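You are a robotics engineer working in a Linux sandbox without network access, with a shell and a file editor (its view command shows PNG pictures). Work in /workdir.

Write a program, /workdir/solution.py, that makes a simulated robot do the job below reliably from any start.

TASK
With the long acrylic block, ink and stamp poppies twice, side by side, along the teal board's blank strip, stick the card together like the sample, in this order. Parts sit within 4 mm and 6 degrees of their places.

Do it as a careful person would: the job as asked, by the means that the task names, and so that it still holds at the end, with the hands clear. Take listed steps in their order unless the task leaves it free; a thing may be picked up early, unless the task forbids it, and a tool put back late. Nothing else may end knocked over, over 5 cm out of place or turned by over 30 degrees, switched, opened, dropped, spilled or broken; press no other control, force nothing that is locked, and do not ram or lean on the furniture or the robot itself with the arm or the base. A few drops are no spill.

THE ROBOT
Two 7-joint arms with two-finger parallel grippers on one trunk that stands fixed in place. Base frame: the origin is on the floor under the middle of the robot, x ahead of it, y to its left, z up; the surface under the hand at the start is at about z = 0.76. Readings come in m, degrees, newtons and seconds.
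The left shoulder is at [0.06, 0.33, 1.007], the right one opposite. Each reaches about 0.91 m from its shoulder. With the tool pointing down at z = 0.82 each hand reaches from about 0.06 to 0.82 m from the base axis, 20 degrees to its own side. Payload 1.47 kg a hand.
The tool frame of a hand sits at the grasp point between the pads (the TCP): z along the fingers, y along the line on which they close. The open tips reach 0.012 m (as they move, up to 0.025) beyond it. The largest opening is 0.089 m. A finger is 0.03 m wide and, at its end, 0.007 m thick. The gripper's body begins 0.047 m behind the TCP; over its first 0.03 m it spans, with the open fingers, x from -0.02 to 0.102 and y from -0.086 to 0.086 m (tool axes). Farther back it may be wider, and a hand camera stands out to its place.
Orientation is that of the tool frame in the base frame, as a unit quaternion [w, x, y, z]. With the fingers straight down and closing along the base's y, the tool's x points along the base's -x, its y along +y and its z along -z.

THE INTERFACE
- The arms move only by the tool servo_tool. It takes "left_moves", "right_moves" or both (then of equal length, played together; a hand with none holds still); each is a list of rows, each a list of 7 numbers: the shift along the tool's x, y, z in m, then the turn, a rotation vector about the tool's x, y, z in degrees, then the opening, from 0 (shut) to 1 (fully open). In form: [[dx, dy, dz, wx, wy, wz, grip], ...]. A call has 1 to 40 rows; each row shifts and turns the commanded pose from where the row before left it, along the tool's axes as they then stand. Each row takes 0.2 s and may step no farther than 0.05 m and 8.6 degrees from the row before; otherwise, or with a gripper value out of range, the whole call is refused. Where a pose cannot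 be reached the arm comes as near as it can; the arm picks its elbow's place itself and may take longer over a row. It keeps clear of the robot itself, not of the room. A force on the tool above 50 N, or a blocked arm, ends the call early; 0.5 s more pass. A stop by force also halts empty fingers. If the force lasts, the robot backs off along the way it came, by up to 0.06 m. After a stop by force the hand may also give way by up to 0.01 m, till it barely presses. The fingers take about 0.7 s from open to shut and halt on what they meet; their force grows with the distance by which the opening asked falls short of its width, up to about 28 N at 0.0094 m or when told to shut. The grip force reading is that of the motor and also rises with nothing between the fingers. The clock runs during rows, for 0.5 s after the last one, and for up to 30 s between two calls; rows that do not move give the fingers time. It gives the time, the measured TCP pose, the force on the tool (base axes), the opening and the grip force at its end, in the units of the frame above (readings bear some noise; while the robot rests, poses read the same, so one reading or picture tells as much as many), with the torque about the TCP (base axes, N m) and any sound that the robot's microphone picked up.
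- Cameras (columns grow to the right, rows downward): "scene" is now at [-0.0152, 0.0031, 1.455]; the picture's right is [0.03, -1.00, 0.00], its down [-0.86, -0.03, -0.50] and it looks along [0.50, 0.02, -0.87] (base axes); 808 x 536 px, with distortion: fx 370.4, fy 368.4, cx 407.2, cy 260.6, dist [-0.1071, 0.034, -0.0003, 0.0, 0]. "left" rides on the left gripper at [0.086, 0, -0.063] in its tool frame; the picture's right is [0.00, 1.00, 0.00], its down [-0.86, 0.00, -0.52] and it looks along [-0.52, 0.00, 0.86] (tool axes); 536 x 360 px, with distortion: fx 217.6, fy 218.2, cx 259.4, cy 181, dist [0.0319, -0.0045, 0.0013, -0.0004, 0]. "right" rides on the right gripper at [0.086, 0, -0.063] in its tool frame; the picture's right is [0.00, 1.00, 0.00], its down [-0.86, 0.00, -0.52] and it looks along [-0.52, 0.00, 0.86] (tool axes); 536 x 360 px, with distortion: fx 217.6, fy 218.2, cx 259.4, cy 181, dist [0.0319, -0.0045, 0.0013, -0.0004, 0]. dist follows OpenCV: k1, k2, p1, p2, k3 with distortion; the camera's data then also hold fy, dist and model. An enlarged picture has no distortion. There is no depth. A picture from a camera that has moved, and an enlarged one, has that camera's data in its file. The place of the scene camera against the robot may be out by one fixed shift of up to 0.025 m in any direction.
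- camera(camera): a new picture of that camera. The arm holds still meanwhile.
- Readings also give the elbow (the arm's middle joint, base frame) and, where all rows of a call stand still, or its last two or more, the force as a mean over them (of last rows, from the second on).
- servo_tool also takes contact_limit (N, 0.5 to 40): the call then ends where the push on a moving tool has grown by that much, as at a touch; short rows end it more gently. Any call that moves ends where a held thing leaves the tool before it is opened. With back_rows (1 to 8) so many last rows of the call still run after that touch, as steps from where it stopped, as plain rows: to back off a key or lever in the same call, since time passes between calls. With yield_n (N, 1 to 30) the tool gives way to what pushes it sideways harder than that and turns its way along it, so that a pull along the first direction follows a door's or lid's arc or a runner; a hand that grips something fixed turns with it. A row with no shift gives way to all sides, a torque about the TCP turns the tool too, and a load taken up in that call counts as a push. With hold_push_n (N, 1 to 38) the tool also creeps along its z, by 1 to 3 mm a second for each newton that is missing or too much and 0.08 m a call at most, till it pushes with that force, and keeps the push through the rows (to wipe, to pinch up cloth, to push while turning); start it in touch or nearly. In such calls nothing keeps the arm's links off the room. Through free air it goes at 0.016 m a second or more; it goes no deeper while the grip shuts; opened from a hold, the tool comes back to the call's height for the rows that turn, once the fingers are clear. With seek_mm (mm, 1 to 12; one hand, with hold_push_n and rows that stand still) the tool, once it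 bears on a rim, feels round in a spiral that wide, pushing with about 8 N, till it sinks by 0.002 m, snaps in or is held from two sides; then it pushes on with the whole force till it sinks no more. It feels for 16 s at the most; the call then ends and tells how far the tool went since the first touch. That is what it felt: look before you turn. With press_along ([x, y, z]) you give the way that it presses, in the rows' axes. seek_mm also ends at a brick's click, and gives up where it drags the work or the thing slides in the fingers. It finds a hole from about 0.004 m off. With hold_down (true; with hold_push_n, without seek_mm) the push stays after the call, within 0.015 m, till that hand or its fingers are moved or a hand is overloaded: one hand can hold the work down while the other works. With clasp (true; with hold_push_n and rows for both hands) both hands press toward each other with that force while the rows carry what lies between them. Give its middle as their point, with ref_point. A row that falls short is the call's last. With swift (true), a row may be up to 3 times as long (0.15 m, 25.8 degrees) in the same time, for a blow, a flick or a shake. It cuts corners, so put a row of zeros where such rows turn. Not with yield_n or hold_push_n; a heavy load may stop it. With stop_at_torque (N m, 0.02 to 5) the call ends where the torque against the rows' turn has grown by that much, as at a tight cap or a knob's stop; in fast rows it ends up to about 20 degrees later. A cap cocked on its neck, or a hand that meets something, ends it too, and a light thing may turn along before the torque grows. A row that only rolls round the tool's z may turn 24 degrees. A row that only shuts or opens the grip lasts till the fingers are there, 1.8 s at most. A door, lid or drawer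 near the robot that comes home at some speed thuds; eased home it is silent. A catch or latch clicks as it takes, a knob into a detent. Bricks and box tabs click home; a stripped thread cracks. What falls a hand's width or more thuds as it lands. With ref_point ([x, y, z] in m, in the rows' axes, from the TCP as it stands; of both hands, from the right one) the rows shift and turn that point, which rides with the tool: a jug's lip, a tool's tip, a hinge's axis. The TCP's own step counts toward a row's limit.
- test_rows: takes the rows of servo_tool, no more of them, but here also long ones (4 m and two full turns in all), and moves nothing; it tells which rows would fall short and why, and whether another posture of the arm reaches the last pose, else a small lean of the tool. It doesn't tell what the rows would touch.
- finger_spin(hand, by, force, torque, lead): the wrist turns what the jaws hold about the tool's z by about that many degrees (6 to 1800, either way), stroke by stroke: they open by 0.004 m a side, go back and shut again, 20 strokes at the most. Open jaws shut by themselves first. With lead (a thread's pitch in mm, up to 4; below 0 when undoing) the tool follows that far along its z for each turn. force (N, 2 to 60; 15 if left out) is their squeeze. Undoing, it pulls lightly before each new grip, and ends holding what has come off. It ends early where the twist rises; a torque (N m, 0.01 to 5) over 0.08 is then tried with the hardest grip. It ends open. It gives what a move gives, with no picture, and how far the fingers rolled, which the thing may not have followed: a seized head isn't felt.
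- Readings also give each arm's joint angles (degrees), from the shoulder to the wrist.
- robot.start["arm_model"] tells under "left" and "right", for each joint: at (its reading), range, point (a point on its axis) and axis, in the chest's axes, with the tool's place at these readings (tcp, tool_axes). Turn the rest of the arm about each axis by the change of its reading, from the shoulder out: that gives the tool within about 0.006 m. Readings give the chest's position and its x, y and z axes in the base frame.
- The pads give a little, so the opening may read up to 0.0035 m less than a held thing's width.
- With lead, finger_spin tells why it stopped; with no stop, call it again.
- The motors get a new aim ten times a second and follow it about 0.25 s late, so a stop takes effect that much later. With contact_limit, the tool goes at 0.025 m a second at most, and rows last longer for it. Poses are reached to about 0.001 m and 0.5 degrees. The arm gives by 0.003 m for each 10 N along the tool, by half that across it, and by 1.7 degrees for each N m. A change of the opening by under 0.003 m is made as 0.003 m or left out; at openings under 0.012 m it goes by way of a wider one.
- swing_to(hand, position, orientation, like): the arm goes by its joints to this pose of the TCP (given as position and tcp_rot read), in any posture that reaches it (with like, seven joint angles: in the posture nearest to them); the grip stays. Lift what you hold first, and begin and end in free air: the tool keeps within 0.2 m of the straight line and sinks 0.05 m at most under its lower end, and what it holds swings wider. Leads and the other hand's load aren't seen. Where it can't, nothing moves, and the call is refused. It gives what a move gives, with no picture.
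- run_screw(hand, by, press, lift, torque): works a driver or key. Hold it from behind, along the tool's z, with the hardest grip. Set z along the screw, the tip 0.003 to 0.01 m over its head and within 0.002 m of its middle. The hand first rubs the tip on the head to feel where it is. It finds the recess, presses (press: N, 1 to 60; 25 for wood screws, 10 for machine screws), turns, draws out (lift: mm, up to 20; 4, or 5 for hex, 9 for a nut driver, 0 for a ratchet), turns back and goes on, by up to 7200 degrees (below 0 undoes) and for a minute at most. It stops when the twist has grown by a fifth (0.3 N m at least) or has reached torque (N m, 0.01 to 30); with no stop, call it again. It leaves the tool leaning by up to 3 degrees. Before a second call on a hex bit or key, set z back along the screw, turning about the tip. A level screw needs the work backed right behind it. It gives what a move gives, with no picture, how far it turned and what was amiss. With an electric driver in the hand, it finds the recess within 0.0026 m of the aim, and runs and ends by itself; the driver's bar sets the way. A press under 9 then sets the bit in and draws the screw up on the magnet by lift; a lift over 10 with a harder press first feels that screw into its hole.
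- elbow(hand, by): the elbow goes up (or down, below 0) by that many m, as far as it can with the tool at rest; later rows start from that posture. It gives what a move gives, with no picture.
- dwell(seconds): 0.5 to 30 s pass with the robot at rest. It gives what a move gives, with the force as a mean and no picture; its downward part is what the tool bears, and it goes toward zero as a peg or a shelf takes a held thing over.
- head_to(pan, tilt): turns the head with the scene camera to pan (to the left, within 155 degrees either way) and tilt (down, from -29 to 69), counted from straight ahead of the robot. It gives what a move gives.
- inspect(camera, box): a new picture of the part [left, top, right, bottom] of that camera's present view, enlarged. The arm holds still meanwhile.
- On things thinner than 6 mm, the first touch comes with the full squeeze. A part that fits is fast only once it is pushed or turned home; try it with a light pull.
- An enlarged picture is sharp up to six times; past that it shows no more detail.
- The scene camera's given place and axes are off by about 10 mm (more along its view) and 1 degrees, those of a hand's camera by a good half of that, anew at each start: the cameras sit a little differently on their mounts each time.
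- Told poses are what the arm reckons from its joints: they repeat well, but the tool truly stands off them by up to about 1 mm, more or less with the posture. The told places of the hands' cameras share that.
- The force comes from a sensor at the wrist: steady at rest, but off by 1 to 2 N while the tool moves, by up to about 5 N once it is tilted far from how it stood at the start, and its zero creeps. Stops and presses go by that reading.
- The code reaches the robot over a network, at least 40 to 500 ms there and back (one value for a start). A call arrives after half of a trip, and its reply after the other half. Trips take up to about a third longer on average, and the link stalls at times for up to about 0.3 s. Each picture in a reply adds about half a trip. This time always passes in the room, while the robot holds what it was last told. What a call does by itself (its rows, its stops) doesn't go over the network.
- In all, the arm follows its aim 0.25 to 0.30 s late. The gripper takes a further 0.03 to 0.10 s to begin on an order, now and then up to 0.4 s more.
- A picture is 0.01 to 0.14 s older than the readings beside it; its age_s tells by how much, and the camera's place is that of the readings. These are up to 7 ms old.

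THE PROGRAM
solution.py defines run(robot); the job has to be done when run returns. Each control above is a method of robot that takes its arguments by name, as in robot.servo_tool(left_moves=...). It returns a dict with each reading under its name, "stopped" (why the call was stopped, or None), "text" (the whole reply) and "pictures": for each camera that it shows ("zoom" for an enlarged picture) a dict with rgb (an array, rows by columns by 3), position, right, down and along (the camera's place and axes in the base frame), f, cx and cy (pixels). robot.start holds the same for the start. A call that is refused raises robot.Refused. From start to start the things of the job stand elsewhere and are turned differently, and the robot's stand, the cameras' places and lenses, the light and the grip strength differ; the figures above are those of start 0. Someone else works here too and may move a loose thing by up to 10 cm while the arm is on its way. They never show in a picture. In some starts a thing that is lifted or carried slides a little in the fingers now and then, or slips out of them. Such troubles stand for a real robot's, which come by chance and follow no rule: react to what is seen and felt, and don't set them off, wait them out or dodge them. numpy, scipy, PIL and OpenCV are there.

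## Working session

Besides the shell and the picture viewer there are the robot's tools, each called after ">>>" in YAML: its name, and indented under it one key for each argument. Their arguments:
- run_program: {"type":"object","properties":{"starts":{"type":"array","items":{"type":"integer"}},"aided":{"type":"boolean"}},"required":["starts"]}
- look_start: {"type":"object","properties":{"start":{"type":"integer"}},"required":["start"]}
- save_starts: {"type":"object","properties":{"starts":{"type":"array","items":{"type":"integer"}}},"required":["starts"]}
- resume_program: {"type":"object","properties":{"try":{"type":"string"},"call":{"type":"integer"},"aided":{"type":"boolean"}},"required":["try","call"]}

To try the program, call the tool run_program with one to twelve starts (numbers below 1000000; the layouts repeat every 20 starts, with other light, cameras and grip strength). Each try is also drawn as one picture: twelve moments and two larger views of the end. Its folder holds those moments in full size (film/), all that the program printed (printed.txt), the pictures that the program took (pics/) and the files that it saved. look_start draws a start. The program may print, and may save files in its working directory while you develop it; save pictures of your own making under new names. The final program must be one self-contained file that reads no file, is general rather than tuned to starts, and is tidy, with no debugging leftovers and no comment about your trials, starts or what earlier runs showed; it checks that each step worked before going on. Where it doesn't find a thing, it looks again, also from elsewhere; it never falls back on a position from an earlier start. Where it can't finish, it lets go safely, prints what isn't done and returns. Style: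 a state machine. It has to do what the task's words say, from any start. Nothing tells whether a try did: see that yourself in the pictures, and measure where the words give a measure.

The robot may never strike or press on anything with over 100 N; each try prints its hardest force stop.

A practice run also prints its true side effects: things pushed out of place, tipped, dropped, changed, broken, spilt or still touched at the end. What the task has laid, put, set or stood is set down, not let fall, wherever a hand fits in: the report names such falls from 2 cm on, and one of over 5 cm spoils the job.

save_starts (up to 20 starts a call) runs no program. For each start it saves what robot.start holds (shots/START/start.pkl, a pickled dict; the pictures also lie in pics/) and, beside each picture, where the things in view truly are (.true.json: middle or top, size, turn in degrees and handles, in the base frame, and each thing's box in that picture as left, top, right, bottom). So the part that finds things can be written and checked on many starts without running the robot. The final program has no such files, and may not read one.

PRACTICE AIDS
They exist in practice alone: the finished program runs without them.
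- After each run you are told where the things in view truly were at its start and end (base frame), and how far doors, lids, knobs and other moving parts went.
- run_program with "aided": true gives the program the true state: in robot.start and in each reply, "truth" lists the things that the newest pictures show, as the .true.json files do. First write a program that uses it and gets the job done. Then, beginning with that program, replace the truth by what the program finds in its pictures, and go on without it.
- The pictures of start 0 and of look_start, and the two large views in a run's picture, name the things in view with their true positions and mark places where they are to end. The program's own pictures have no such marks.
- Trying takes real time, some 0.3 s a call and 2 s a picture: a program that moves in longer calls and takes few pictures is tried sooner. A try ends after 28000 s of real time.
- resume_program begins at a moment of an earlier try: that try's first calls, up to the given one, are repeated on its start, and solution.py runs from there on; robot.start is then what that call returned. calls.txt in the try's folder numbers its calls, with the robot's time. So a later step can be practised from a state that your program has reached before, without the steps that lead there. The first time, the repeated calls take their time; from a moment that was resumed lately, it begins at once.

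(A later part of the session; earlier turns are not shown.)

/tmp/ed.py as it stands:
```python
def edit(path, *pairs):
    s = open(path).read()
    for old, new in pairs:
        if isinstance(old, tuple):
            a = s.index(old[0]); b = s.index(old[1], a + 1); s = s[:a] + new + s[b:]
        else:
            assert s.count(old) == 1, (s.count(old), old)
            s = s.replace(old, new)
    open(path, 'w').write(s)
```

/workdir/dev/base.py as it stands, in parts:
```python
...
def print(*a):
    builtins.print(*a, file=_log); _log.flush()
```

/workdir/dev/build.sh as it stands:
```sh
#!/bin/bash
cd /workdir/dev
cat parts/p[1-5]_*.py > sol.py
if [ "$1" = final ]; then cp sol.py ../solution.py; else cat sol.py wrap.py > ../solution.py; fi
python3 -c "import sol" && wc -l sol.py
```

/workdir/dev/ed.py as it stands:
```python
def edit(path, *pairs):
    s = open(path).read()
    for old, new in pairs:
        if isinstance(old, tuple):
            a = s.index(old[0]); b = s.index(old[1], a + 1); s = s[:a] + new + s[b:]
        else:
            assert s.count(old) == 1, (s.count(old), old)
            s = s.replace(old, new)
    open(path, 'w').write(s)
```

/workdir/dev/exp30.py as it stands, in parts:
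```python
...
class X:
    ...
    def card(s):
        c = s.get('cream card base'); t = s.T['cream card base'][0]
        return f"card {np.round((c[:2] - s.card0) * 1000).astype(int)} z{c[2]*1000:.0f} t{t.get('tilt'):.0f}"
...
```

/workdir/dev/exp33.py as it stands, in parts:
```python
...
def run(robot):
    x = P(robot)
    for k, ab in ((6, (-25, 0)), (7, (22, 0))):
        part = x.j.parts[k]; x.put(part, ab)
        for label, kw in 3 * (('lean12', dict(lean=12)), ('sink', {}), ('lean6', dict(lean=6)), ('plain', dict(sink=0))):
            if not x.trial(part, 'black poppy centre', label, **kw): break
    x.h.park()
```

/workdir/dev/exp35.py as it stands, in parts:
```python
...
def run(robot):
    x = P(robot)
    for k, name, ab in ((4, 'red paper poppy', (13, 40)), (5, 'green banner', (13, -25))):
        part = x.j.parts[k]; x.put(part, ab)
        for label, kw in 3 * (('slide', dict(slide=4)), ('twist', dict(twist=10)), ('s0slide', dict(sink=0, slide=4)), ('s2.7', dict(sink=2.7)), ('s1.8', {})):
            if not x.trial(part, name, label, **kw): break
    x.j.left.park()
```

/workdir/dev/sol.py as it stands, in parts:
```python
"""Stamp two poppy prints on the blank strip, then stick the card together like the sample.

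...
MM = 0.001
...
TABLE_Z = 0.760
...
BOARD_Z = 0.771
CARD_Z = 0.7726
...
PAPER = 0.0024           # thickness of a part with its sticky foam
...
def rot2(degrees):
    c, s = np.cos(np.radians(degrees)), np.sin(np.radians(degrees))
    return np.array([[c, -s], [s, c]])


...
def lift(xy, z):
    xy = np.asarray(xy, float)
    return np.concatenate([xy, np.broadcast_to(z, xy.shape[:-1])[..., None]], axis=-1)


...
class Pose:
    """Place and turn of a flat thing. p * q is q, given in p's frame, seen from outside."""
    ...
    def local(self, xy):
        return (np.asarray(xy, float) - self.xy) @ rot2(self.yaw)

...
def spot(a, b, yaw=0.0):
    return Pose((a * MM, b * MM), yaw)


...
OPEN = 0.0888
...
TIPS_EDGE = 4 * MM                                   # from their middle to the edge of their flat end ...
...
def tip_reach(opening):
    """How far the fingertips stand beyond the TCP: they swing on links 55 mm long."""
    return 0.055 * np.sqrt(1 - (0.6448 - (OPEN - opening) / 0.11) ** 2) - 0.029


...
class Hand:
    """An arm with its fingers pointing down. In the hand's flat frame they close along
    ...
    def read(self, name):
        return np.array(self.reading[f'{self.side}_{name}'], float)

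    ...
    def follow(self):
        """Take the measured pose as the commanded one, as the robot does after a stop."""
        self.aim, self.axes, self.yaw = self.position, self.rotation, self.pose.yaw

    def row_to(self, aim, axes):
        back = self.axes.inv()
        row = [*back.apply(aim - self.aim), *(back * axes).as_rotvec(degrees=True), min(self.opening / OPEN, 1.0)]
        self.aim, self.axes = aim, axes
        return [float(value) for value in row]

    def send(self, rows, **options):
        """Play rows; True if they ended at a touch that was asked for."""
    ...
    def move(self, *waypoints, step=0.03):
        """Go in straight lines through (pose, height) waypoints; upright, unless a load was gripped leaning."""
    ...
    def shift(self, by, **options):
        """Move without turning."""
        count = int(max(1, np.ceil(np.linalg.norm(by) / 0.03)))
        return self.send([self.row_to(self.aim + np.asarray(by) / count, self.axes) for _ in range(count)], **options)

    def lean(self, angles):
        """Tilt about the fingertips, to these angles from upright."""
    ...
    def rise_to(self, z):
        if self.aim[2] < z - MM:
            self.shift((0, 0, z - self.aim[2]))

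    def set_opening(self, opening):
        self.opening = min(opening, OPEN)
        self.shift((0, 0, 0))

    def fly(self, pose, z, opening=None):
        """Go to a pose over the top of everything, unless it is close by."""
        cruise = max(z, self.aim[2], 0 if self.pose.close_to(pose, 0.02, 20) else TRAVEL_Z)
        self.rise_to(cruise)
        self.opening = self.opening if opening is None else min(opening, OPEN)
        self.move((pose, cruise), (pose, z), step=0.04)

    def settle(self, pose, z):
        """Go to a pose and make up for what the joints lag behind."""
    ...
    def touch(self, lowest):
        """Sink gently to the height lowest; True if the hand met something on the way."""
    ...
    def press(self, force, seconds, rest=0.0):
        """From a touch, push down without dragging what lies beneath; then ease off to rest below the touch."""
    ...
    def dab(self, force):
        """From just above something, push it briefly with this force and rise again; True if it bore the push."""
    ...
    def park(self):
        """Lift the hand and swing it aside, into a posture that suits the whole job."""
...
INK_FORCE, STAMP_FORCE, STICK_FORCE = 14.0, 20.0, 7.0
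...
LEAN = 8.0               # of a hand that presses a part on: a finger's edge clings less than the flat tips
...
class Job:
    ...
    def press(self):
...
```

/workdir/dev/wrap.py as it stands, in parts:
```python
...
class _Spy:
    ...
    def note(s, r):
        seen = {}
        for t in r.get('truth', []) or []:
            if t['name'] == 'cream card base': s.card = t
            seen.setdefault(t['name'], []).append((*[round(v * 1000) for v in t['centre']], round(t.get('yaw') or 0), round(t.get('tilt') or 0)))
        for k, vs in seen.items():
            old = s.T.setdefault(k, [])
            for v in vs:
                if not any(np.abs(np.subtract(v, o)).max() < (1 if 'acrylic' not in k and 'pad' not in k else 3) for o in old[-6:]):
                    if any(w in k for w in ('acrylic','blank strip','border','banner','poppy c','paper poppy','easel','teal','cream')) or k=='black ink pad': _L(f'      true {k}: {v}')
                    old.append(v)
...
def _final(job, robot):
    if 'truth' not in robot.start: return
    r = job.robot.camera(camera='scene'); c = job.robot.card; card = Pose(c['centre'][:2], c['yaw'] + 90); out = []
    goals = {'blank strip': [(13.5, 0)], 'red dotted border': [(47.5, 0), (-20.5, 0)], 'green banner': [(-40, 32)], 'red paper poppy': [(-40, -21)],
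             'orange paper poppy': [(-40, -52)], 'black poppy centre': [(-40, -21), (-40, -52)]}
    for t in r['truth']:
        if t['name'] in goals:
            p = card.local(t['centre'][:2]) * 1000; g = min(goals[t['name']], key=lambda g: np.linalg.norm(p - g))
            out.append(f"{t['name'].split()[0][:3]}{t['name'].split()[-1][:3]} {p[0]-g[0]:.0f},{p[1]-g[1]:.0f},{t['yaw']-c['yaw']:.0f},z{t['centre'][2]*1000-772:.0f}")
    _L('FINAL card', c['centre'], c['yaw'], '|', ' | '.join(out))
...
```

```bash
cd /workdir/dev; cat > tilt.py <<'E'

# ======== tilt test of a finished card
def tilt_test(robot, h, log):
    names = ('blank strip', 'red dotted border', 'green banner', 'red paper poppy', 'orange paper poppy', 'black poppy centre')
    def truth():
        T = robot.camera(camera='scene')['truth']
        seen = {(t['name'], *t['centre']) for t in T}
        return T + [t for t in robot.camera(camera='left')['truth'] if not any(n == t['name'] and np.linalg.norm(np.subtract(c, t['centre'])) < 0.003 for n, *c in seen)]
    def state(label):
        T = truth(); c = [t for t in T if t['name'] == 'cream card base']
        if not c: return log(label, 'no card')
        c = c[0]; out = sorted((t['name'].split()[0][:3] + t['name'].split()[-1][:3], round(1000 * np.linalg.norm(np.subtract(t['centre'], c['centre']))), t['tilt']) for t in T if t['name'] in names)
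        log(label, 'card', c['centre'], c['tilt'], ' '.join(f'{n}:{d}/{t:.0f}' for n, d, t in out)); return c
    T = truth(); poppy = [t for t in T if t['name'] == 'red paper poppy'][0]
    for attempt in range(3):
        T = truth(); xy = min((t['centre'][:2] for t in T if t['name'] == 'black poppy centre'), key=lambda p: np.linalg.norm(np.subtract(p, poppy['centre'][:2])))
        if attempt == 0: state('TILT rest')
        pose = Pose(xy, 90); z = CARD_Z + PAPER + tip_reach(0.012)
        h.fly(pose, z + 0.02, 0.016); h.settle(pose, z + 8 * MM); h.shift((0, 0, z + 1.6 * MM - h.aim[2]))
        h.set_opening(0.008); h.tare = h.read('force'); h.press(6, 1.0)
        h.shift((0, 0, 5 * MM)); h.shift((0, 0, 5 * MM)); c = state('TILT lift')
        if c and c['centre'][2] > 0.775: break
        h.touch(z - 2 * MM); h.set_opening(0.018); h.rise_to(0.83)
    else:
        return log('TILT could not lift')
    try:
        h.move((Pose(np.add(xy, (-0.015, 0)), 90), 0.81), (Pose(np.add(xy, (-0.03, 0)), 90), 0.93), step=0.008); state('TILT high')
        for label in ('45', '90', '110'):
            n = 4 if label == '110' else 9
            h.send([h.row_to(h.aim, h.axes * Rotation.from_rotvec((0, 5, 0), degrees=True)) for _ in range(n)]); robot.dwell(seconds=1.5); state('TILT ' + label)
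    except Setback as e: log('TILT setback', e); state('TILT end')
E
cat > resume_tilt.py <<'E'

out = open('exp.txt', 'w')
def log(*a): print(*a, file=out, flush=True)
def run(robot):
    h = Hand(robot, 'left'); h.yaw = 90; h.follow(); tilt_test(robot, h, log)
E
./build.sh final; cat sol.py tilt.py resume_tilt.py > ../solution.py; tail -2 ../runs/074_start50/calls.txt; tail -2 ../runs/074_start57/calls.txt
```

```text
1397 sol.py
623 736.7 s servo_tool
624 738.7 s swing_to
570 644.9 s servo_tool
571 646.7 s swing_to
```

>>> resume_program:
  try: "074_start57"
  call: 571
  aided: true

```text
start 57: the program crashed; ended at 647 s after 4 calls; force stops 0; side effects: none; picture: runs/081_start57/film.png
truly, at the start (base frame, m): long acrylic block middle [0.658, -0.31, 0.772], turned 156.0 degrees; blank strip middle [0.387, -0.162, 0.78], turned -90.0 degrees; red dotted border middle [0.465, -0.162, 0.78], turned -90.0 degrees; red dotted border middle [0.507, -0.162, 0.78], turned -90.0 degrees; green banner middle [0.503, 0.17, 0.78], turned -90.0 degrees; red paper poppy middle [0.443, 0.208, 0.78], turned -90.0 degrees; orange paper poppy middle [0.443, 0.136, 0.78], turned -90.0 degrees; black poppy centre middle [0.379, 0.208, 0.781], turned -90.0 degrees; black poppy centre middle [0.379, 0.136, 0.781], turned -90.0 degrees; black ink pad middle [0.474, -0.349, 0.769], turned -5.0 degrees; sample card easel middle [0.504, 0.01, 0.831], turned -90.0 degrees; cream card base middle [0.395, 0.01, 0.772], turned -90.0 degrees; teal layout board middle [0.435, 0.01, 0.769], turned -90.0 degrees; poppy field cling stamp middle [0.658, -0.31, 0.762], turned -24.0 degrees; stamp scrub pad middle [0.645, -0.55, 0.767], turned -93.0 degrees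; grid paper middle [0.736, 0.048, 0.763], its own corners [[0.597, 0.264, 0.763], [0.596, -0.168, 0.763], [0.875, -0.169, 0.763], [0.876, 0.263, 0.763]], 100% lying open
truly, at the end (base frame, m): long acrylic block middle [0.658, -0.311, 0.772], turned 156.0 degrees; blank strip middle [0.404, 0.01, 0.774], turned -90.0 degrees; red dotted border middle [0.368, 0.009, 0.774], turned -90.0 degrees; red dotted border middle [0.439, 0.01, 0.774], turned -90.0 degrees; green banner middle [0.35, 0.042, 0.774], turned -90.0 degrees; red paper poppy middle [0.349, -0.011, 0.774], turned -90.0 degrees; orange paper poppy middle [0.349, -0.044, 0.774], turned -92.0 degrees; stamp cleaner spray trigger middle [0.598, -0.67, 0.94], turned to -0.0 degrees (shut 0.0, open 20.0); black ink pad middle [0.474, -0.348, 0.769], turned -5.0 degrees; stamp cleaner spray middle [0.625, -0.685, 0.872], turned -30.0 degrees; stamp scrub pad middle [0.645, -0.55, 0.767], turned -93.0 degrees
truly, parts that move: stamp cleaner spray trigger turns from 0 (shut) to 20 (open) degrees: -0 at the start, -0 to -0 on the way, -0 at the end
Traceback (most recent call last):
  File "solution.py", line 1433, in run
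    h = Hand(robot, 'left'); h.yaw = 90; h.follow(); tilt_test(robot, h, log)
                                                     ~~~~~~~~~^^^^^^^^^^^^^^^
  File "solution.py", line 1413, in tilt_test
    T = truth(); xy = min((t['centre'][:2] for t in T if t['name'] == 'black poppy centre'), key=lambda p: np.linalg.norm(np.subtract(p, poppy['centre'][:2])))
                      ~~~^^^^^^^^^^^^^^^^^^^^^^^^^^^^^^^^^^^^^^^^^^^^^^^^^^^^^^^^^^^^^^^^^^^^^^^^^^^^^^^^^^^^^^^^^^^^^^^^^^^^^^^^^^^^^^^^^^^^^^^^^^^^^^^^^^^^^^
ValueError: min() iterable argument is empty
```

```bash
cd /workdir/dev; PYTHONPATH=. python3 - <<'E'
from ed import edit
edit('tilt.py',("    for attempt in range(3):\n","    h.fly(Pose(poppy['centre'][:2], 90), 0.84, OPEN)\n    for attempt in range(3):\n"))
E
cat sol.py tilt.py resume_tilt.py > ../solution.py
```

```text
(no output)
```

>>> resume_program:
  try: "074_start57"
  call: 571
  aided: true

```text
start 57: the program crashed; ended at 657 s after 12 calls; force stops 0; side effects: pc centre is still touched; picture: runs/082_start57/film.png
truly, at the start (base frame, m): long acrylic block middle [0.658, -0.31, 0.772], turned 156.0 degrees; blank strip middle [0.387, -0.162, 0.78], turned -90.0 degrees; red dotted border middle [0.465, -0.162, 0.78], turned -90.0 degrees; red dotted border middle [0.507, -0.162, 0.78], turned -90.0 degrees; green banner middle [0.503, 0.17, 0.78], turned -90.0 degrees; red paper poppy middle [0.443, 0.208, 0.78], turned -90.0 degrees; orange paper poppy middle [0.443, 0.136, 0.78], turned -90.0 degrees; black poppy centre middle [0.379, 0.208, 0.781], turned -90.0 degrees; black poppy centre middle [0.379, 0.136, 0.781], turned -90.0 degrees; black ink pad middle [0.474, -0.349, 0.769], turned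 -5.0 degrees; sample card easel middle [0.504, 0.01, 0.831], turned -90.0 degrees; cream card base middle [0.395, 0.01, 0.772], turned -90.0 degrees; teal layout board middle [0.435, 0.01, 0.769], turned -90.0 degrees; poppy field cling stamp middle [0.658, -0.31, 0.762], turned -24.0 degrees; stamp scrub pad middle [0.645, -0.55, 0.767], turned -93.0 degrees; grid paper middle [0.736, 0.048, 0.763], its own corners [[0.597, 0.264, 0.763], [0.596, -0.168, 0.763], [0.875, -0.169, 0.763], [0.876, 0.263, 0.763]], 100% lying open
truly, at the end (base frame, m): long acrylic block middle [0.658, -0.311, 0.772], turned 156.0 degrees; blank strip middle [0.404, 0.01, 0.774], turned -90.0 degrees; red dotted border middle [0.368, 0.009, 0.774], turned -90.0 degrees; red dotted border middle [0.439, 0.01, 0.774], turned -90.0 degrees; green banner middle [0.35, 0.042, 0.774], turned -90.0 degrees; red paper poppy middle [0.349, -0.011, 0.774], turned -90.0 degrees; orange paper poppy middle [0.349, -0.044, 0.774], turned -92.0 degrees; black poppy centre middle [0.35, -0.011, 0.777], turned -90.0 degrees; black poppy centre middle [0.349, -0.043, 0.777], turned -89.0 degrees; cream card base middle [0.39, 0.009, 0.772], turned -90.0 degrees; teal layout board middle [0.43, 0.01, 0.769], turned -90.0 degrees; sample card easel middle [0.499, 0.01, 0.831], turned -90.0 degrees; stamp cleaner spray trigger middle [0.598, -0.67, 0.94], turned to -0.0 degrees (shut 0.0, open 20.0); black ink pad middle [0.474, -0.348, 0.769], turned -5.0 degrees; grid paper middle [0.736, 0.048, 0.763], its own corners [[0.597, 0.264, 0.763], [0.596, -0.168, 0.763], [0.875, -0.169, 0.763], [0.876, 0.263, 0.763]], 100% lying open; white card strip middle [0.752, 0.045, 0.765], its own corners [[0.725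, 0.116, 0.766], [0.722, -0.024, 0.765], [0.779, -0.025, 0.765], [0.782, 0.114, 0.766]], 100% lying open
truly, parts that move: stamp cleaner spray trigger turns from 0 (shut) to 20 (open) degrees: -0 at the start, -0 to -0 on the way, -0 at the end
Traceback (most recent call last):
  File "solution.py", line 1434, in run
    h = Hand(robot, 'left'); h.yaw = 90; h.follow(); tilt_test(robot, h, log)
                                                     ~~~~~~~~~^^^^^^^^^^^^^^^
  File "solution.py", line 1418, in tilt_test
    h.set_opening(0.008); h.tare = h.read('force'); h.press(6, 1.0)
    ~~~~~~~~~~~~~^^^^^^^
  File "solution.py", line 629, in set_opening
    self.shift((0, 0, 0))
    ~~~~~~~~~~^^^^^^^^^^^
  File "solution.py", line 611, in shift
    return self.send([self.row_to(self.aim + np.asarray(by) / count, self.axes) for _ in range(count)], **options)
           ~~~~~~~~~^^^^^^^^^^^^^^^^^^^^^^^^^^^^^^^^^^^^^^^^^^^^^^^^^^^^^^^^^^^^^^^^^^^^^^^^^^^^^^^^^^^^^^^^^^^^^^
  File "solution.py", line 591, in send
    raise Setback(stopped or f'the {self.side} arm fell short')
<run_path>.Setback: stopped in row 1 (left hand): the held thing left the tool; the commanded pose is now the measured one
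```

```bash
cd /workdir/runs; cat 082_start57/exp.txt
```

```text
TILT rest card [0.39, 0.009, 0.772] 0 blacen:45/0 blacen:66/0 blastr:14/0 greban:52/0 orapop:67/0 redbor:22/0 redbor:49/0 redpop:46/0
```

```bash
cd /workdir/dev; PYTHONPATH=. python3 - <<'E'
from ed import edit
edit('tilt.py',("        h.set_opening(0.008); h.tare = h.read('force'); h.press(6, 1.0)\n        h.shift((0, 0, 5 * MM)); h.shift((0, 0, 5 * MM)); c = state('TILT lift')\n",
"""        h.tare = h.read('force')
        for step in (lambda: h.set_opening(0.008), lambda: h.set_opening(0.008), lambda: h.press(6, 1.0), lambda: h.shift((0, 0, 5 * MM)), lambda: h.shift((0, 0, 5 * MM))):
            try: step()
            except Setback as e: log('TILT  !', str(e)[:70])
            log('TILT   ', h.read('finger_gap'), h.read('grasp_force'), np.round(h.position * 1000, 1), np.round(h.push, 1))
        c = state('TILT lift')
"""),("        h.touch(z - 2 * MM); h.set_opening(0.018); h.rise_to(0.83)\n","        with suppress(Setback): h.touch(z - 2 * MM)\n        h.set_opening(0.018); h.rise_to(0.83)\n"))
E
cat sol.py tilt.py resume_tilt.py > ../solution.py
```

```text
(no output)
```

>>> resume_program:
  try: "074_start57"
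  call: 571
  aided: true

```text
start 57: the program ran to its end; ended at 706 s after 72 calls; force stops 0; side effects: none; picture: runs/083_start57/film.png
truly, at the start (base frame, m): long acrylic block middle [0.658, -0.31, 0.772], turned 156.0 degrees; blank strip middle [0.387, -0.162, 0.78], turned -90.0 degrees; red dotted border middle [0.465, -0.162, 0.78], turned -90.0 degrees; red dotted border middle [0.507, -0.162, 0.78], turned -90.0 degrees; green banner middle [0.503, 0.17, 0.78], turned -90.0 degrees; red paper poppy middle [0.443, 0.208, 0.78], turned -90.0 degrees; orange paper poppy middle [0.443, 0.136, 0.78], turned -90.0 degrees; black poppy centre middle [0.379, 0.208, 0.781], turned -90.0 degrees; black poppy centre middle [0.379, 0.136, 0.781], turned -90.0 degrees; black ink pad middle [0.474, -0.349, 0.769], turned -5.0 degrees; sample card easel middle [0.504, 0.01, 0.831], turned -90.0 degrees; cream card base middle [0.395, 0.01, 0.772], turned -90.0 degrees; teal layout board middle [0.435, 0.01, 0.769], turned -90.0 degrees; poppy field cling stamp middle [0.658, -0.31, 0.762], turned -24.0 degrees; stamp scrub pad middle [0.645, -0.55, 0.767], turned -93.0 degrees; grid paper middle [0.736, 0.048, 0.763], its own corners [[0.597, 0.264, 0.763], [0.596, -0.168, 0.763], [0.875, -0.169, 0.763], [0.876, 0.263, 0.763]], 100% lying open
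truly, at the end (base frame, m): long acrylic block middle [0.658, -0.311, 0.772], turned 156.0 degrees; blank strip middle [0.404, 0.01, 0.774], turned -90.0 degrees; red dotted border middle [0.368, 0.009, 0.774], turned -90.0 degrees; red dotted border middle [0.439, 0.01, 0.774], turned -90.0 degrees; green banner middle [0.35, 0.042, 0.774], turned -90.0 degrees; red paper poppy middle [0.349, -0.011, 0.774], turned -90.0 degrees; orange paper poppy middle [0.349, -0.044, 0.774], turned -92.0 degrees; black poppy centre middle [0.35, -0.011, 0.777], turned -90.0 degrees; black poppy centre middle [0.349, -0.043, 0.777], turned -89.0 degrees; cream card base middle [0.39, 0.009, 0.772], turned -90.0 degrees; teal layout board middle [0.43, 0.01, 0.769], turned -90.0 degrees; sample card easel middle [0.499, 0.01, 0.831], turned -90.0 degrees; stamp cleaner spray trigger middle [0.598, -0.67, 0.94], turned to -0.0 degrees (shut 0.0, open 20.0); black ink pad middle [0.474, -0.348, 0.769], turned -5.0 degrees; grid paper middle [0.736, 0.048, 0.763], its own corners [[0.597, 0.264, 0.763], [0.596, -0.168, 0.763], [0.875, -0.169, 0.763], [0.876, 0.263, 0.763]], 100% lying open; white card strip middle [0.752, 0.045, 0.765], its own corners [[0.725, 0.116, 0.766], [0.722, -0.024, 0.765], [0.779, -0.025, 0.765], [0.782, 0.114, 0.766]], 100% lying open
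truly, parts that move: stamp cleaner spray trigger turns from 0 (shut) to 20 (open) degrees: -0 at the start, -0 to -0 on the way, -0 at the end
```

```bash
cd /workdir/runs; cat 083_start57/exp.txt
```

```text
TILT rest card [0.39, 0.009, 0.772] 0 blacen:45/0 blacen:66/0 blastr:14/0 greban:52/0 orapop:67/0 redbor:22/0 redbor:49/0 redpop:46/0
TILT  ! stopped in row 1 (left hand): the held thing left the tool; the comman
TILT    0.0088 0.0 [351.8 -11.5 804.5] [-0.1  0.3  0.6]
TILT    0.0088 0.0 [351.8 -11.6 804.5] [-0.2  0.2  0.3]
TILT    0.0088 0.0 [351.9 -11.7 804.5] [0.  0.2 0.5]
TILT    0.0088 0.0 [351.6 -11.4 808.7] [-0.1 -0.2 -0.2]
TILT    0.0088 0.0 [351.5 -11.5 814.2] [-0.1  0.2 -0.2]
TILT lift card [0.39, 0.009, 0.772] 0 blacen:45/0 blacen:66/0 blastr:14/0 greban:52/0 orapop:67/0 redbor:22/0 redbor:49/0 redpop:46/0
TILT    0.0024 0.2 [350.5 -11.5 804.4] [-0.8  0.   3.5]
TILT  ! stopped in row 1 (left hand): the held thing left the tool; the comman
TILT    0.008 0.1 [350.5 -11.2 804.4] [-0.2  0.1  0.5]
TILT    0.008 0.1 [350.9 -11.  804.1] [ 0.3 -0.5  0.7]
TILT    0.008 0.0 [350.3 -11.2 809.9] [ 0.  -0.2  0. ]
TILT    0.008 0.2 [350.6 -10.9 814.8] [ 0.2 -0.2  0.2]
TILT lift card [0.39, 0.009, 0.772] 0 blacen:45/0 blacen:66/0 blastr:14/0 greban:52/0 orapop:67/0 redbor:22/0 redbor:49/0 redpop:46/0
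TILT    0.008 0.0 [352.1 -11.  804.1] [-0.2 -0.5  3.2]
TILT    0.008 0.1 [352.1 -11.  804.1] [-0.4 -0.2  3.1]
TILT    0.0077 0.0 [351.3 -10.8 804.5] [0.9 0.3 2.3]
TILT    0.008 0.1 [350.7 -10.4 807.4] [ 0.1  0.1 -0.2]
TILT    0.008 0.0 [350.8 -10.5 813.2] [-0.2  0.1 -0.2]
TILT lift card [0.39, 0.01, 0.772] 0 blacen:45/0 blacen:67/0 blastr:14/0 greban:51/0 orapop:67/0 redbor:22/0 redbor:49/0 redpop:46/0
TILT could not lift
```

```bash
cd /workdir/dev; PYTHONPATH=. python3 - <<'E'
from ed import edit
edit('tilt.py',("h.fly(pose, z + 0.02, 0.016); h.settle(pose, z + 8 * MM); h.shift((0, 0, z + 1.6 * MM - h.aim[2]))","h.fly(pose, z + 0.02, 0.019); h.settle(pose, z + 8 * MM); h.touch(z - 3 * MM); log('TILT touch', np.round(h.position * 1000, 1)); h.shift((0, 0, -0.5 * MM * attempt))"),
("(lambda: h.set_opening(0.008), lambda: h.set_opening(0.008), lambda","(lambda: h.set_opening(0.008), lambda"))
E
cat sol.py tilt.py resume_tilt.py > ../solution.py
```

```text
(no output)
```

>>> resume_program:
  try: "074_start57"
  call: 571
  aided: true

```text
start 57: the program ran to its end; ended at 681 s after 36 calls; force stops 0; side effects: pc centre is still touched; picture: runs/084_start57/film.png
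truly, at the start (base frame, m): long acrylic block middle [0.658, -0.31, 0.772], turned 156.0 degrees; blank strip middle [0.387, -0.162, 0.78], turned -90.0 degrees; red dotted border middle [0.465, -0.162, 0.78], turned -90.0 degrees; red dotted border middle [0.507, -0.162, 0.78], turned -90.0 degrees; green banner middle [0.503, 0.17, 0.78], turned -90.0 degrees; red paper poppy middle [0.443, 0.208, 0.78], turned -90.0 degrees; orange paper poppy middle [0.443, 0.136, 0.78], turned -90.0 degrees; black poppy centre middle [0.379, 0.208, 0.781], turned -90.0 degrees; black poppy centre middle [0.379, 0.136, 0.781], turned -90.0 degrees; black ink pad middle [0.474, -0.349, 0.769], turned -5.0 degrees; sample card easel middle [0.504, 0.01, 0.831], turned -90.0 degrees; cream card base middle [0.395, 0.01, 0.772], turned -90.0 degrees; teal layout board middle [0.435, 0.01, 0.769], turned -90.0 degrees; poppy field cling stamp middle [0.658, -0.31, 0.762], turned -24.0 degrees; stamp scrub pad middle [0.645, -0.55, 0.767], turned -93.0 degrees; grid paper middle [0.736, 0.048, 0.763], its own corners [[0.597, 0.264, 0.763], [0.596, -0.168, 0.763], [0.875, -0.169, 0.763], [0.876, 0.263, 0.763]], 100% lying open
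truly, at the end (base frame, m): long acrylic block middle [0.658, -0.311, 0.772], turned 156.0 degrees; blank strip middle [0.388, 0.011, 0.775], turned -90.0 degrees; red dotted border middle [0.352, 0.01, 0.775], turned -90.0 degrees; green banner middle [0.334, 0.042, 0.775], turned -90.0 degrees; red paper poppy middle [0.32, -0.035, 0.939], turned 90.0 degrees; orange paper poppy middle [0.334, -0.043, 0.775], turned -92.0 degrees; black poppy centre middle [0.321, -0.031, 0.938], turned 89.0 degrees; cream card base middle [0.374, 0.01, 0.773], turned -90.0 degrees; teal layout board middle [0.43, 0.01, 0.769], turned -90.0 degrees; sample card easel middle [0.499, 0.01, 0.831], turned -90.0 degrees; stamp cleaner spray trigger middle [0.598, -0.67, 0.94], turned to -0.0 degrees (shut 0.0, open 20.0); black ink pad middle [0.474, -0.348, 0.769], turned -5.0 degrees; stamp cleaner spray middle [0.625, -0.685, 0.872], turned -30.0 degrees; stamp scrub pad middle [0.645, -0.55, 0.767], turned -93.0 degrees
truly, parts that move: stamp cleaner spray trigger turns from 0 (shut) to 20 (open) degrees: -0 at the start, -0 to -0 on the way, -0 at the end
```

```bash
cd /workdir/runs; cat 084_start57/exp.txt
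```

```text
TILT rest card [0.39, 0.009, 0.772] 0 blacen:45/0 blacen:66/0 blastr:14/0 greban:52/0 orapop:67/0 redbor:22/0 redbor:49/0 redpop:46/0
TILT touch [350.5 -11.5 799.9]
TILT    0.0116 18.3 [350.5 -10.7 800. ] [ 0.1 -0.4 -0.6]
TILT    0.0116 18.6 [350.6 -10.8 799.9] [-0.2 -0.5 -0.2]
TILT    0.0116 18.1 [350.2 -11.5 804.6] [ 0.  -0.2 -0.9]
TILT    0.0116 17.9 [349.8 -11.2 809.7] [ 0.1 -0.2 -0.7]
TILT lift card [0.39, 0.009, 0.781] 0 blacen:45/0 blacen:67/0 blastr:13/0 greban:51/0 orapop:67/0 redbor:22/0 redbor:49/0 redpop:46/0
TILT high card [0.374, 0.01, 0.773] 0 blacen:67/0 blacen:146/1 blastr:14/0 greban:51/0 orapop:66/0 redbor:22/0 redbor:49/0 redpop:143/1
TILT 45 card [0.374, 0.01, 0.773] 0 blacen:67/0 blacen:156/45 blastr:14/0 greban:51/0 orapop:66/0 redbor:22/0 redbor:49/0 redpop:154/45
TILT 90 card [0.374, 0.01, 0.773] 0 blacen:67/0 blacen:171/90 blastr:14/0 greban:51/0 orapop:66/0 redbor:22/0 redbor:49/0 redpop:173/90
TILT 110 card [0.374, 0.01, 0.773] 0 blacen:67/0 blacen:178/110 blastr:14/0 greban:51/0 orapop:66/0 redbor:22/0 redbor:49/0 redpop:180/110
```

```bash
cd /workdir/dev; PYTHONPATH=. python3 - <<'E'
from ed import edit
edit('tilt.py',(("        h.move((Pose(np.add(xy, (-0.015, 0)), 90), 0.81)","    except Setback as e: log('TILT setback'"),
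"""        for _ in range(2): h.send([h.row_to(h.aim + (0, 0, 1.2 * MM), h.axes) for _ in range(40)]); state('TILT high')
        for label in ('30', '60', '90', '120'):
            h.send([h.row_to(h.aim + (0, 0, 0.3 * MM), h.axes * Rotation.from_rotvec((0, 0.75, 0), degrees=True)) for _ in range(40)]); state('TILT ' + label)
"""))
E
cat sol.py tilt.py resume_tilt.py > ../solution.py
```

```text
(no output)
```

>>> resume_program:
  try: "074_start57"
  call: 571
  aided: true

```text
start 57: the program ran to its end; ended at 706 s after 71 calls; force stops 0; side effects: none; picture: runs/085_start57/film.png
truly, at the start (base frame, m): long acrylic block middle [0.658, -0.31, 0.772], turned 156.0 degrees; blank strip middle [0.387, -0.162, 0.78], turned -90.0 degrees; red dotted border middle [0.465, -0.162, 0.78], turned -90.0 degrees; red dotted border middle [0.507, -0.162, 0.78], turned -90.0 degrees; green banner middle [0.503, 0.17, 0.78], turned -90.0 degrees; red paper poppy middle [0.443, 0.208, 0.78], turned -90.0 degrees; orange paper poppy middle [0.443, 0.136, 0.78], turned -90.0 degrees; black poppy centre middle [0.379, 0.208, 0.781], turned -90.0 degrees; black poppy centre middle [0.379, 0.136, 0.781], turned -90.0 degrees; black ink pad middle [0.474, -0.349, 0.769], turned -5.0 degrees; sample card easel middle [0.504, 0.01, 0.831], turned -90.0 degrees; cream card base middle [0.395, 0.01, 0.772], turned -90.0 degrees; teal layout board middle [0.435, 0.01, 0.769], turned -90.0 degrees; poppy field cling stamp middle [0.658, -0.31, 0.762], turned -24.0 degrees; stamp scrub pad middle [0.645, -0.55, 0.767], turned -93.0 degrees; grid paper middle [0.736, 0.048, 0.763], its own corners [[0.597, 0.264, 0.763], [0.596, -0.168, 0.763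], [0.875, -0.169, 0.763], [0.876, 0.263, 0.763]], 100% lying open
truly, at the end (base frame, m): long acrylic block middle [0.658, -0.311, 0.772], turned 156.0 degrees; blank strip middle [0.404, 0.01, 0.774], turned -90.0 degrees; red dotted border middle [0.368, 0.01, 0.774], turned -90.0 degrees; red dotted border middle [0.439, 0.01, 0.774], turned -90.0 degrees; green banner middle [0.35, 0.042, 0.774], turned -90.0 degrees; red paper poppy middle [0.35, -0.011, 0.774], turned -90.0 degrees; orange paper poppy middle [0.349, -0.043, 0.774], turned -92.0 degrees; black poppy centre middle [0.351, -0.011, 0.777], turned -89.0 degrees; black poppy centre middle [0.349, -0.043, 0.777], turned -89.0 degrees; cream card base middle [0.39, 0.01, 0.772], turned -90.0 degrees; teal layout board middle [0.43, 0.01, 0.769], turned -90.0 degrees; sample card easel middle [0.499, 0.01, 0.831], turned -90.0 degrees; stamp cleaner spray trigger middle [0.598, -0.67, 0.94], turned to -0.0 degrees (shut 0.0, open 20.0); black ink pad middle [0.474, -0.348, 0.769], turned -5.0 degrees; grid paper middle [0.736, 0.048, 0.763], its own corners [[0.597, 0.264, 0.763], [0.596, -0.168, 0.763], [0.875, -0.169, 0.763], [0.876, 0.263, 0.763]], 100% lying open; white card strip middle [0.752, 0.045, 0.765], its own corners [[0.725, 0.116, 0.766], [0.722, -0.024, 0.765], [0.779, -0.025, 0.765], [0.782, 0.114, 0.766]], 100% lying open
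truly, parts that move: stamp cleaner spray trigger turns from 0 (shut) to 20 (open) degrees: -0 at the start, -0 to -0 on the way, -0 at the end
```

```bash
cd /workdir/runs; cat 085_start57/exp.txt
```

```text
TILT rest card [0.39, 0.009, 0.772] 0 blacen:45/0 blacen:66/0 blastr:14/0 greban:52/0 orapop:67/0 redbor:22/0 redbor:49/0 redpop:46/0
TILT touch [350.7 -11.  799.9]
TILT    0.0116 18.2 [350.4 -11.  799.9] [ 0.  -0.3 -0.7]
TILT    0.0116 18.3 [350.5 -11.1 799.9] [ 0.1 -0.4 -0.4]
TILT    0.0116 18.7 [350.3 -10.8 804.8] [-0.2 -0.1 -0.7]
TILT    0.0116 17.8 [350.3 -10.6 809.5] [ 0.  -0.1 -0.4]
TILT lift card [0.39, 0.01, 0.772] 0 blacen:48/0 blacen:67/0 blastr:14/0 greban:51/0 orapop:67/0 redbor:22/0 redbor:49/0 redpop:47/0
TILT touch [351.5 -11.7 800.1]
TILT    0.0116 17.3 [350.6 -11.3 800. ] [-0.4  0.   2.5]
TILT    0.0116 17.1 [350.6 -11.3 800. ] [-0.5  0.3  2.6]
TILT    0.0116 18.1 [350.5 -11.2 803.9] [-0.1 -0.1 -0.5]
TILT    0.0116 17.7 [351.3 -11.4 809.4] [ 0.1 -0.4 -0.2]
TILT lift card [0.39, 0.01, 0.772] 0 blacen:46/0 blacen:67/0 blastr:14/0 greban:51/0 orapop:67/0 redbor:22/0 redbor:49/0 redpop:45/0
TILT touch [351.6 -11.4 799.9]
TILT    0.0116 18.0 [351.3 -11.7 799.8] [-0.3  0.2  0.4]
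TILT    0.0116 18.0 [351.3 -11.7 799.8] [-0.2  0.1  0.4]
TILT    0.0116 18.0 [351.4 -11.6 804. ] [ 0.1 -0.5 -2.5]
TILT    0.0116 18.0 [351.  -11.4 809.3] [ 0.2 -0.4 -2.9]
TILT lift card [0.39, 0.01, 0.772] 0 blacen:46/0 blacen:67/0 blastr:14/0 greban:51/0 orapop:67/0 redbor:22/0 redbor:49/0 redpop:45/0
TILT could not lift
```

```bash
cd /workdir/dev; cat > tilt.py <<'E'

# ======== tilt test of a finished card: the whole board is stood on its end
def tilt_test(robot, h, log):
    names = ('blank strip', 'red dotted border', 'green banner', 'red paper poppy', 'orange paper poppy', 'black poppy centre')
    short = lambda t: t['name'].split()[0][:3] + t['name'].split()[-1][:3]
    def get(T, name): return [t for t in T if t['name'] == name]
    def state(label, board):
        out = []
        for at, z in ((spot(-30, -20, 90), 0.84), (spot(-30, 20, 90), 0.9)):
            h.fly(board * spot(-40, 0) * at, z, OPEN); T = robot.camera(camera='left')['truth']
            if not get(T, 'cream card base'): continue
            c = get(T, 'cream card base')[0]; card = Pose(c['centre'][:2], c['yaw'] + 90)
            for t in T:
                p = card.local(t['centre'][:2]) * 1000
                if t['name'] in names and not any(n == short(t) and np.linalg.norm(p - q) < 3 for n, q in out): out.append((short(t), p))
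        log(label, ' '.join(f'{n}:{p[0]:.0f},{p[1]:.0f}' for n, p in sorted(out, key=lambda o: (o[0], o[1][0] // 20, o[1][1])))); return out
    def board_pose():
        b = get(robot.camera(camera='scene')['truth'], 'teal layout board')[0]; return Pose(b['centre'][:2], b['yaw'] + 90), b
    board, _ = board_pose(); before = state('TILT before', board)
    pose = board * spot(-48, -172, 90); z = BOARD_Z + tip_reach(0.066)
    h.fly(pose, z + 0.02, 0.066); h.settle(pose, z + 6 * MM); h.touch(z - 3 * MM)
    h.shift((0, 0, tip_reach(0.043) - tip_reach(0.066) - 0.5 * MM))
    with suppress(Setback): h.set_opening(0)
    log('TILT grip', h.read('finger_gap'), h.read('grasp_force'))
    hinge, axis, p0, r0 = lift(board.at((0, 0.255)), TABLE_Z), lift(rot2(board.yaw) @ (1, 0), 0), h.aim, h.axes
    def turn(angles):
        Rs = [Rotation.from_rotvec(-a * axis, degrees=True) for a in angles]
        h.send([h.row_to(hinge + R.apply(p0 - hinge), R * r0) for R in Rs])
    try:
        for first in (0, 40):
            turn(np.linspace(first + 2, first + 40, 20)); robot.dwell(seconds=1.0)
            T = robot.camera(camera='left')['truth'] + robot.camera(camera='scene')['truth']
            log('TILT', first + 40, [(t['name'][:5], t['tilt']) for t in T if t['name'] in ('teal layout board', 'cream card base')], np.round(h.push, 1))
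        turn(np.linspace(78, 2, 39)); turn([1, 0.3])
    except Setback as e: log('TILT setback', e)
    h.set_opening(0.07); h.rise_to(0.95); h.park(); after = state('TILT after ', board_pose()[0])
    moved = [(n, round(min((np.linalg.norm(p - q) for m, q in after if m == n), default=99))) for n, p in before]
    log('TILT LOOSE', [m for m in moved if m[1] > 1], 'of', len(moved))
E
cat sol.py tilt.py resume_tilt.py > ../solution.py
```

```text
(no output)
```

>>> resume_program:
  try: "074_start57"
  call: 571
  aided: true

```text
start 57: the program crashed; ended at 647 s after 1 calls; force stops 0; side effects: none; picture: runs/086_start57/film.png
truly, at the start (base frame, m): long acrylic block middle [0.658, -0.31, 0.772], turned 156.0 degrees; blank strip middle [0.387, -0.162, 0.78], turned -90.0 degrees; red dotted border middle [0.465, -0.162, 0.78], turned -90.0 degrees; red dotted border middle [0.507, -0.162, 0.78], turned -90.0 degrees; green banner middle [0.503, 0.17, 0.78], turned -90.0 degrees; red paper poppy middle [0.443, 0.208, 0.78], turned -90.0 degrees; orange paper poppy middle [0.443, 0.136, 0.78], turned -90.0 degrees; black poppy centre middle [0.379, 0.208, 0.781], turned -90.0 degrees; black poppy centre middle [0.379, 0.136, 0.781], turned -90.0 degrees; black ink pad middle [0.474, -0.349, 0.769], turned -5.0 degrees; sample card easel middle [0.504, 0.01, 0.831], turned -90.0 degrees; cream card base middle [0.395, 0.01, 0.772], turned -90.0 degrees; teal layout board middle [0.435, 0.01, 0.769], turned -90.0 degrees; poppy field cling stamp middle [0.658, -0.31, 0.762], turned -24.0 degrees; stamp scrub pad middle [0.645, -0.55, 0.767], turned -93.0 degrees; grid paper middle [0.736, 0.048, 0.763], its own corners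 [[0.597, 0.264, 0.763], [0.596, -0.168, 0.763], [0.875, -0.169, 0.763], [0.876, 0.263, 0.763]], 100% lying open
truly, at the end (base frame, m): long acrylic block middle [0.658, -0.311, 0.772], turned 156.0 degrees; blank strip middle [0.404, 0.01, 0.774], turned -90.0 degrees; red dotted border middle [0.368, 0.009, 0.774], turned -90.0 degrees; red dotted border middle [0.439, 0.01, 0.774], turned -90.0 degrees; green banner middle [0.35, 0.042, 0.774], turned -90.0 degrees; red paper poppy middle [0.349, -0.011, 0.774], turned -90.0 degrees; orange paper poppy middle [0.349, -0.044, 0.774], turned -92.0 degrees; stamp cleaner spray trigger middle [0.598, -0.67, 0.94], turned to -0.0 degrees (shut 0.0, open 20.0); black ink pad middle [0.474, -0.348, 0.769], turned -5.0 degrees; stamp cleaner spray middle [0.625, -0.685, 0.872], turned -30.0 degrees; stamp scrub pad middle [0.645, -0.55, 0.767], turned -93.0 degrees
truly, parts that move: stamp cleaner spray trigger turns from 0 (shut) to 20 (open) degrees: -0 at the start, -0 to -0 on the way, -0 at the end
Traceback (most recent call last):
  File "solution.py", line 1440, in run
    h = Hand(robot, 'left'); h.yaw = 90; h.follow(); tilt_test(robot, h, log)
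                                                     ~~~~~~~~~^^^^^^^^^^^^^^^
  File "solution.py", line 1416, in tilt_test
    board, _ = board_pose(); before = state('TILT before', board)
               ~~~~~~~~~~^^
  File "solution.py", line 1415, in board_pose
    b = get(robot.camera(camera='scene')['truth'], 'teal layout board')[0]; return Pose(b['centre'][:2], b['yaw'] + 90), b
        ~~~~~~~~~~~~~~~~~~~~~~~~~~~~~~~~~~~~~~~~~~~~~~~~~~~~~~~~~~~~~~~^^^
IndexError: list index out of range
```

```bash
cd /workdir/runs; cat 086_start57/exp.txt
```

```text
(no output)
```

```bash
cd /workdir/dev; PYTHONPATH=. python3 - <<'E'
from ed import edit
edit('tilt.py',(("        b = get(robot.camera(camera='scene')['truth'], 'teal layout board')[0]","    board, _ = board_pose()"),
"""        s = get(robot.camera(camera='scene')['truth'], 'blank strip'); h.fly(Pose(s[0]['centre'][:2] if s else (0.35, 0.05), 90) * spot(0, 30), 0.97, OPEN)
        T = robot.camera(camera='left')['truth']; b = (get(T, 'teal layout board') or get(T, 'cream card base'))[0]
        return Pose(b['centre'][:2], b['yaw'] + 90) * spot(40 * (b['name'] != 'teal layout board'), 0), b
"""))
E
cat sol.py tilt.py resume_tilt.py > ../solution.py
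```

```text
(no output)
```

>>> resume_program:
  try: "074_start57"
  call: 571
  aided: true

```text
start 57: the program ran to its end; ended at 704 s after 39 calls; force stops 0; side effects: none; picture: runs/087_start57/film.png
truly, at the start (base frame, m): long acrylic block middle [0.658, -0.31, 0.772], turned 156.0 degrees; blank strip middle [0.387, -0.162, 0.78], turned -90.0 degrees; red dotted border middle [0.465, -0.162, 0.78], turned -90.0 degrees; red dotted border middle [0.507, -0.162, 0.78], turned -90.0 degrees; green banner middle [0.503, 0.17, 0.78], turned -90.0 degrees; red paper poppy middle [0.443, 0.208, 0.78], turned -90.0 degrees; orange paper poppy middle [0.443, 0.136, 0.78], turned -90.0 degrees; black poppy centre middle [0.379, 0.208, 0.781], turned -90.0 degrees; black poppy centre middle [0.379, 0.136, 0.781], turned -90.0 degrees; black ink pad middle [0.474, -0.349, 0.769], turned -5.0 degrees; sample card easel middle [0.504, 0.01, 0.831], turned -90.0 degrees; cream card base middle [0.395, 0.01, 0.772], turned -90.0 degrees; teal layout board middle [0.435, 0.01, 0.769], turned -90.0 degrees; poppy field cling stamp middle [0.658, -0.31, 0.762], turned -24.0 degrees; stamp scrub pad middle [0.645, -0.55, 0.767], turned -93.0 degrees; grid paper middle [0.736, 0.048, 0.763], its own corners [[0.597, 0.264, 0.763], [0.596, -0.168, 0.763], [0.875, -0.169, 0.763], [0.876, 0.263, 0.763]], 100% lying open
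truly, at the end (base frame, m): long acrylic block middle [0.658, -0.311, 0.772], turned 156.0 degrees; blank strip middle [0.404, 0.012, 0.774], turned -90.0 degrees; red dotted border middle [0.368, 0.012, 0.774], turned -90.0 degrees; red dotted border middle [0.439, 0.012, 0.774], turned -90.0 degrees; green banner middle [0.35, 0.044, 0.774], turned -90.0 degrees; red paper poppy middle [0.35, -0.008, 0.774], turned -90.0 degrees; orange paper poppy middle [0.349, -0.041, 0.774], turned -92.0 degrees; black poppy centre middle [0.35, -0.009, 0.777], turned -90.0 degrees; black poppy centre middle [0.35, -0.041, 0.777], turned -90.0 degrees; cream card base middle [0.39, 0.012, 0.772], turned -90.0 degrees; teal layout board middle [0.43, 0.011, 0.769], turned -90.0 degrees; stamp cleaner spray trigger middle [0.598, -0.67, 0.94], turned to -0.0 degrees (shut 0.0, open 20.0); black ink pad middle [0.474, -0.348, 0.769], turned -5.0 degrees; grid paper middle [0.736, 0.048, 0.763], its own corners [[0.597, 0.264, 0.763], [0.596, -0.168, 0.763], [0.875, -0.169, 0.763], [0.876, 0.263, 0.763]], 100% lying open; stamp cleaner spray middle [0.625, -0.685, 0.872], turned -30.0 degrees; white card strip middle [0.752, 0.045, 0.765], its own corners [[0.725, 0.116, 0.766], [0.722, -0.024, 0.765], [0.779, -0.025, 0.765], [0.782, 0.114, 0.766]], 100% lying open
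truly, parts that move: stamp cleaner spray trigger turns from 0 (shut) to 20 (open) degrees: -0 at the start, -0 to -0 on the way, -0 at the end
```

```bash
cd /workdir/runs; cat 087_start57/exp.txt
```

```text
TILT before blacen:-41,-52 blacen:-40,-20 blastr:14,1 greban:-40,33 orapop:-41,-53 redbor:-22,0 redbor:49,1 redpop:-41,-20
TILT grip 0.0396 28.4
TILT 40 [('teal ', 40), ('cream', 40), ('teal ', 40), ('cream', 40)] [ 0.  -0.6 -7. ]
TILT 80 [('teal ', 80), ('cream', 80), ('teal ', 80), ('cream', 80)] [-1.2 -1.1 -1.9]
TILT after  blacen:-40,-53 blacen:-40,-21 blastr:14,0 greban:-40,32 orapop:-41,-53 redbor:-22,0 redbor:49,0 redpop:-40,-20
TILT LOOSE [] of 8
```

```bash
cd /workdir/dev; cat > resume_tilt2.py <<'E'

out = open('exp.txt', 'w')
def log(*a): print(*a, file=out, flush=True)
def run(robot):
    h = Hand(robot, 'left'); h.yaw = 90; h.follow()
    def zs(): return ' '.join(f"{t['name'][:5]}{round(t['centre'][1]*1000)}:{round(t['centre'][2]*1000)}" for t in robot.camera(camera='left')['truth'] if 'poppy' in t['name'] or 'cream' in t['name'])
    for xy, press in (((0.350, -0.011), True), ((0.349, -0.043), False)):
        pose = Pose(xy, 90); z = CARD_Z + PAPER + tip_reach(0.012)
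        h.fly(pose, z + 0.02, 0.019); h.settle(pose, z + 8 * MM); h.touch(z - 3 * MM); z0 = h.aim[2]
        with suppress(Setback): h.set_opening(0.008)
        for k in range(3):
            h.shift((0, 0, z0 + 14 * MM - h.aim[2])); log('lifted', zs())
            if ':772' in log.__dict__.setdefault('x', '') + zs(): break
            h.shift((0, 0, -12 * MM))
        h.shift((0, 0, z0 + 2 * MM - h.aim[2])); h.set_opening(0.02); h.rise_to(0.82); log('down', zs())
        if press:
            h.set_opening(0); h.settle(Pose(np.add(xy, (TIPS_EDGE, 0)), 90), CARD_Z + PAPER + 5 * MM + 6 * MM + tip_reach(0)); h.lean((-LEAN, 0))
            log('dab', h.dab(STICK_FORCE)); h.rise_to(0.83); log(zs())
    tilt_test(robot, h, log)
E
cat sol.py tilt.py resume_tilt2.py > ../solution.py
```

```text
(no output)
```

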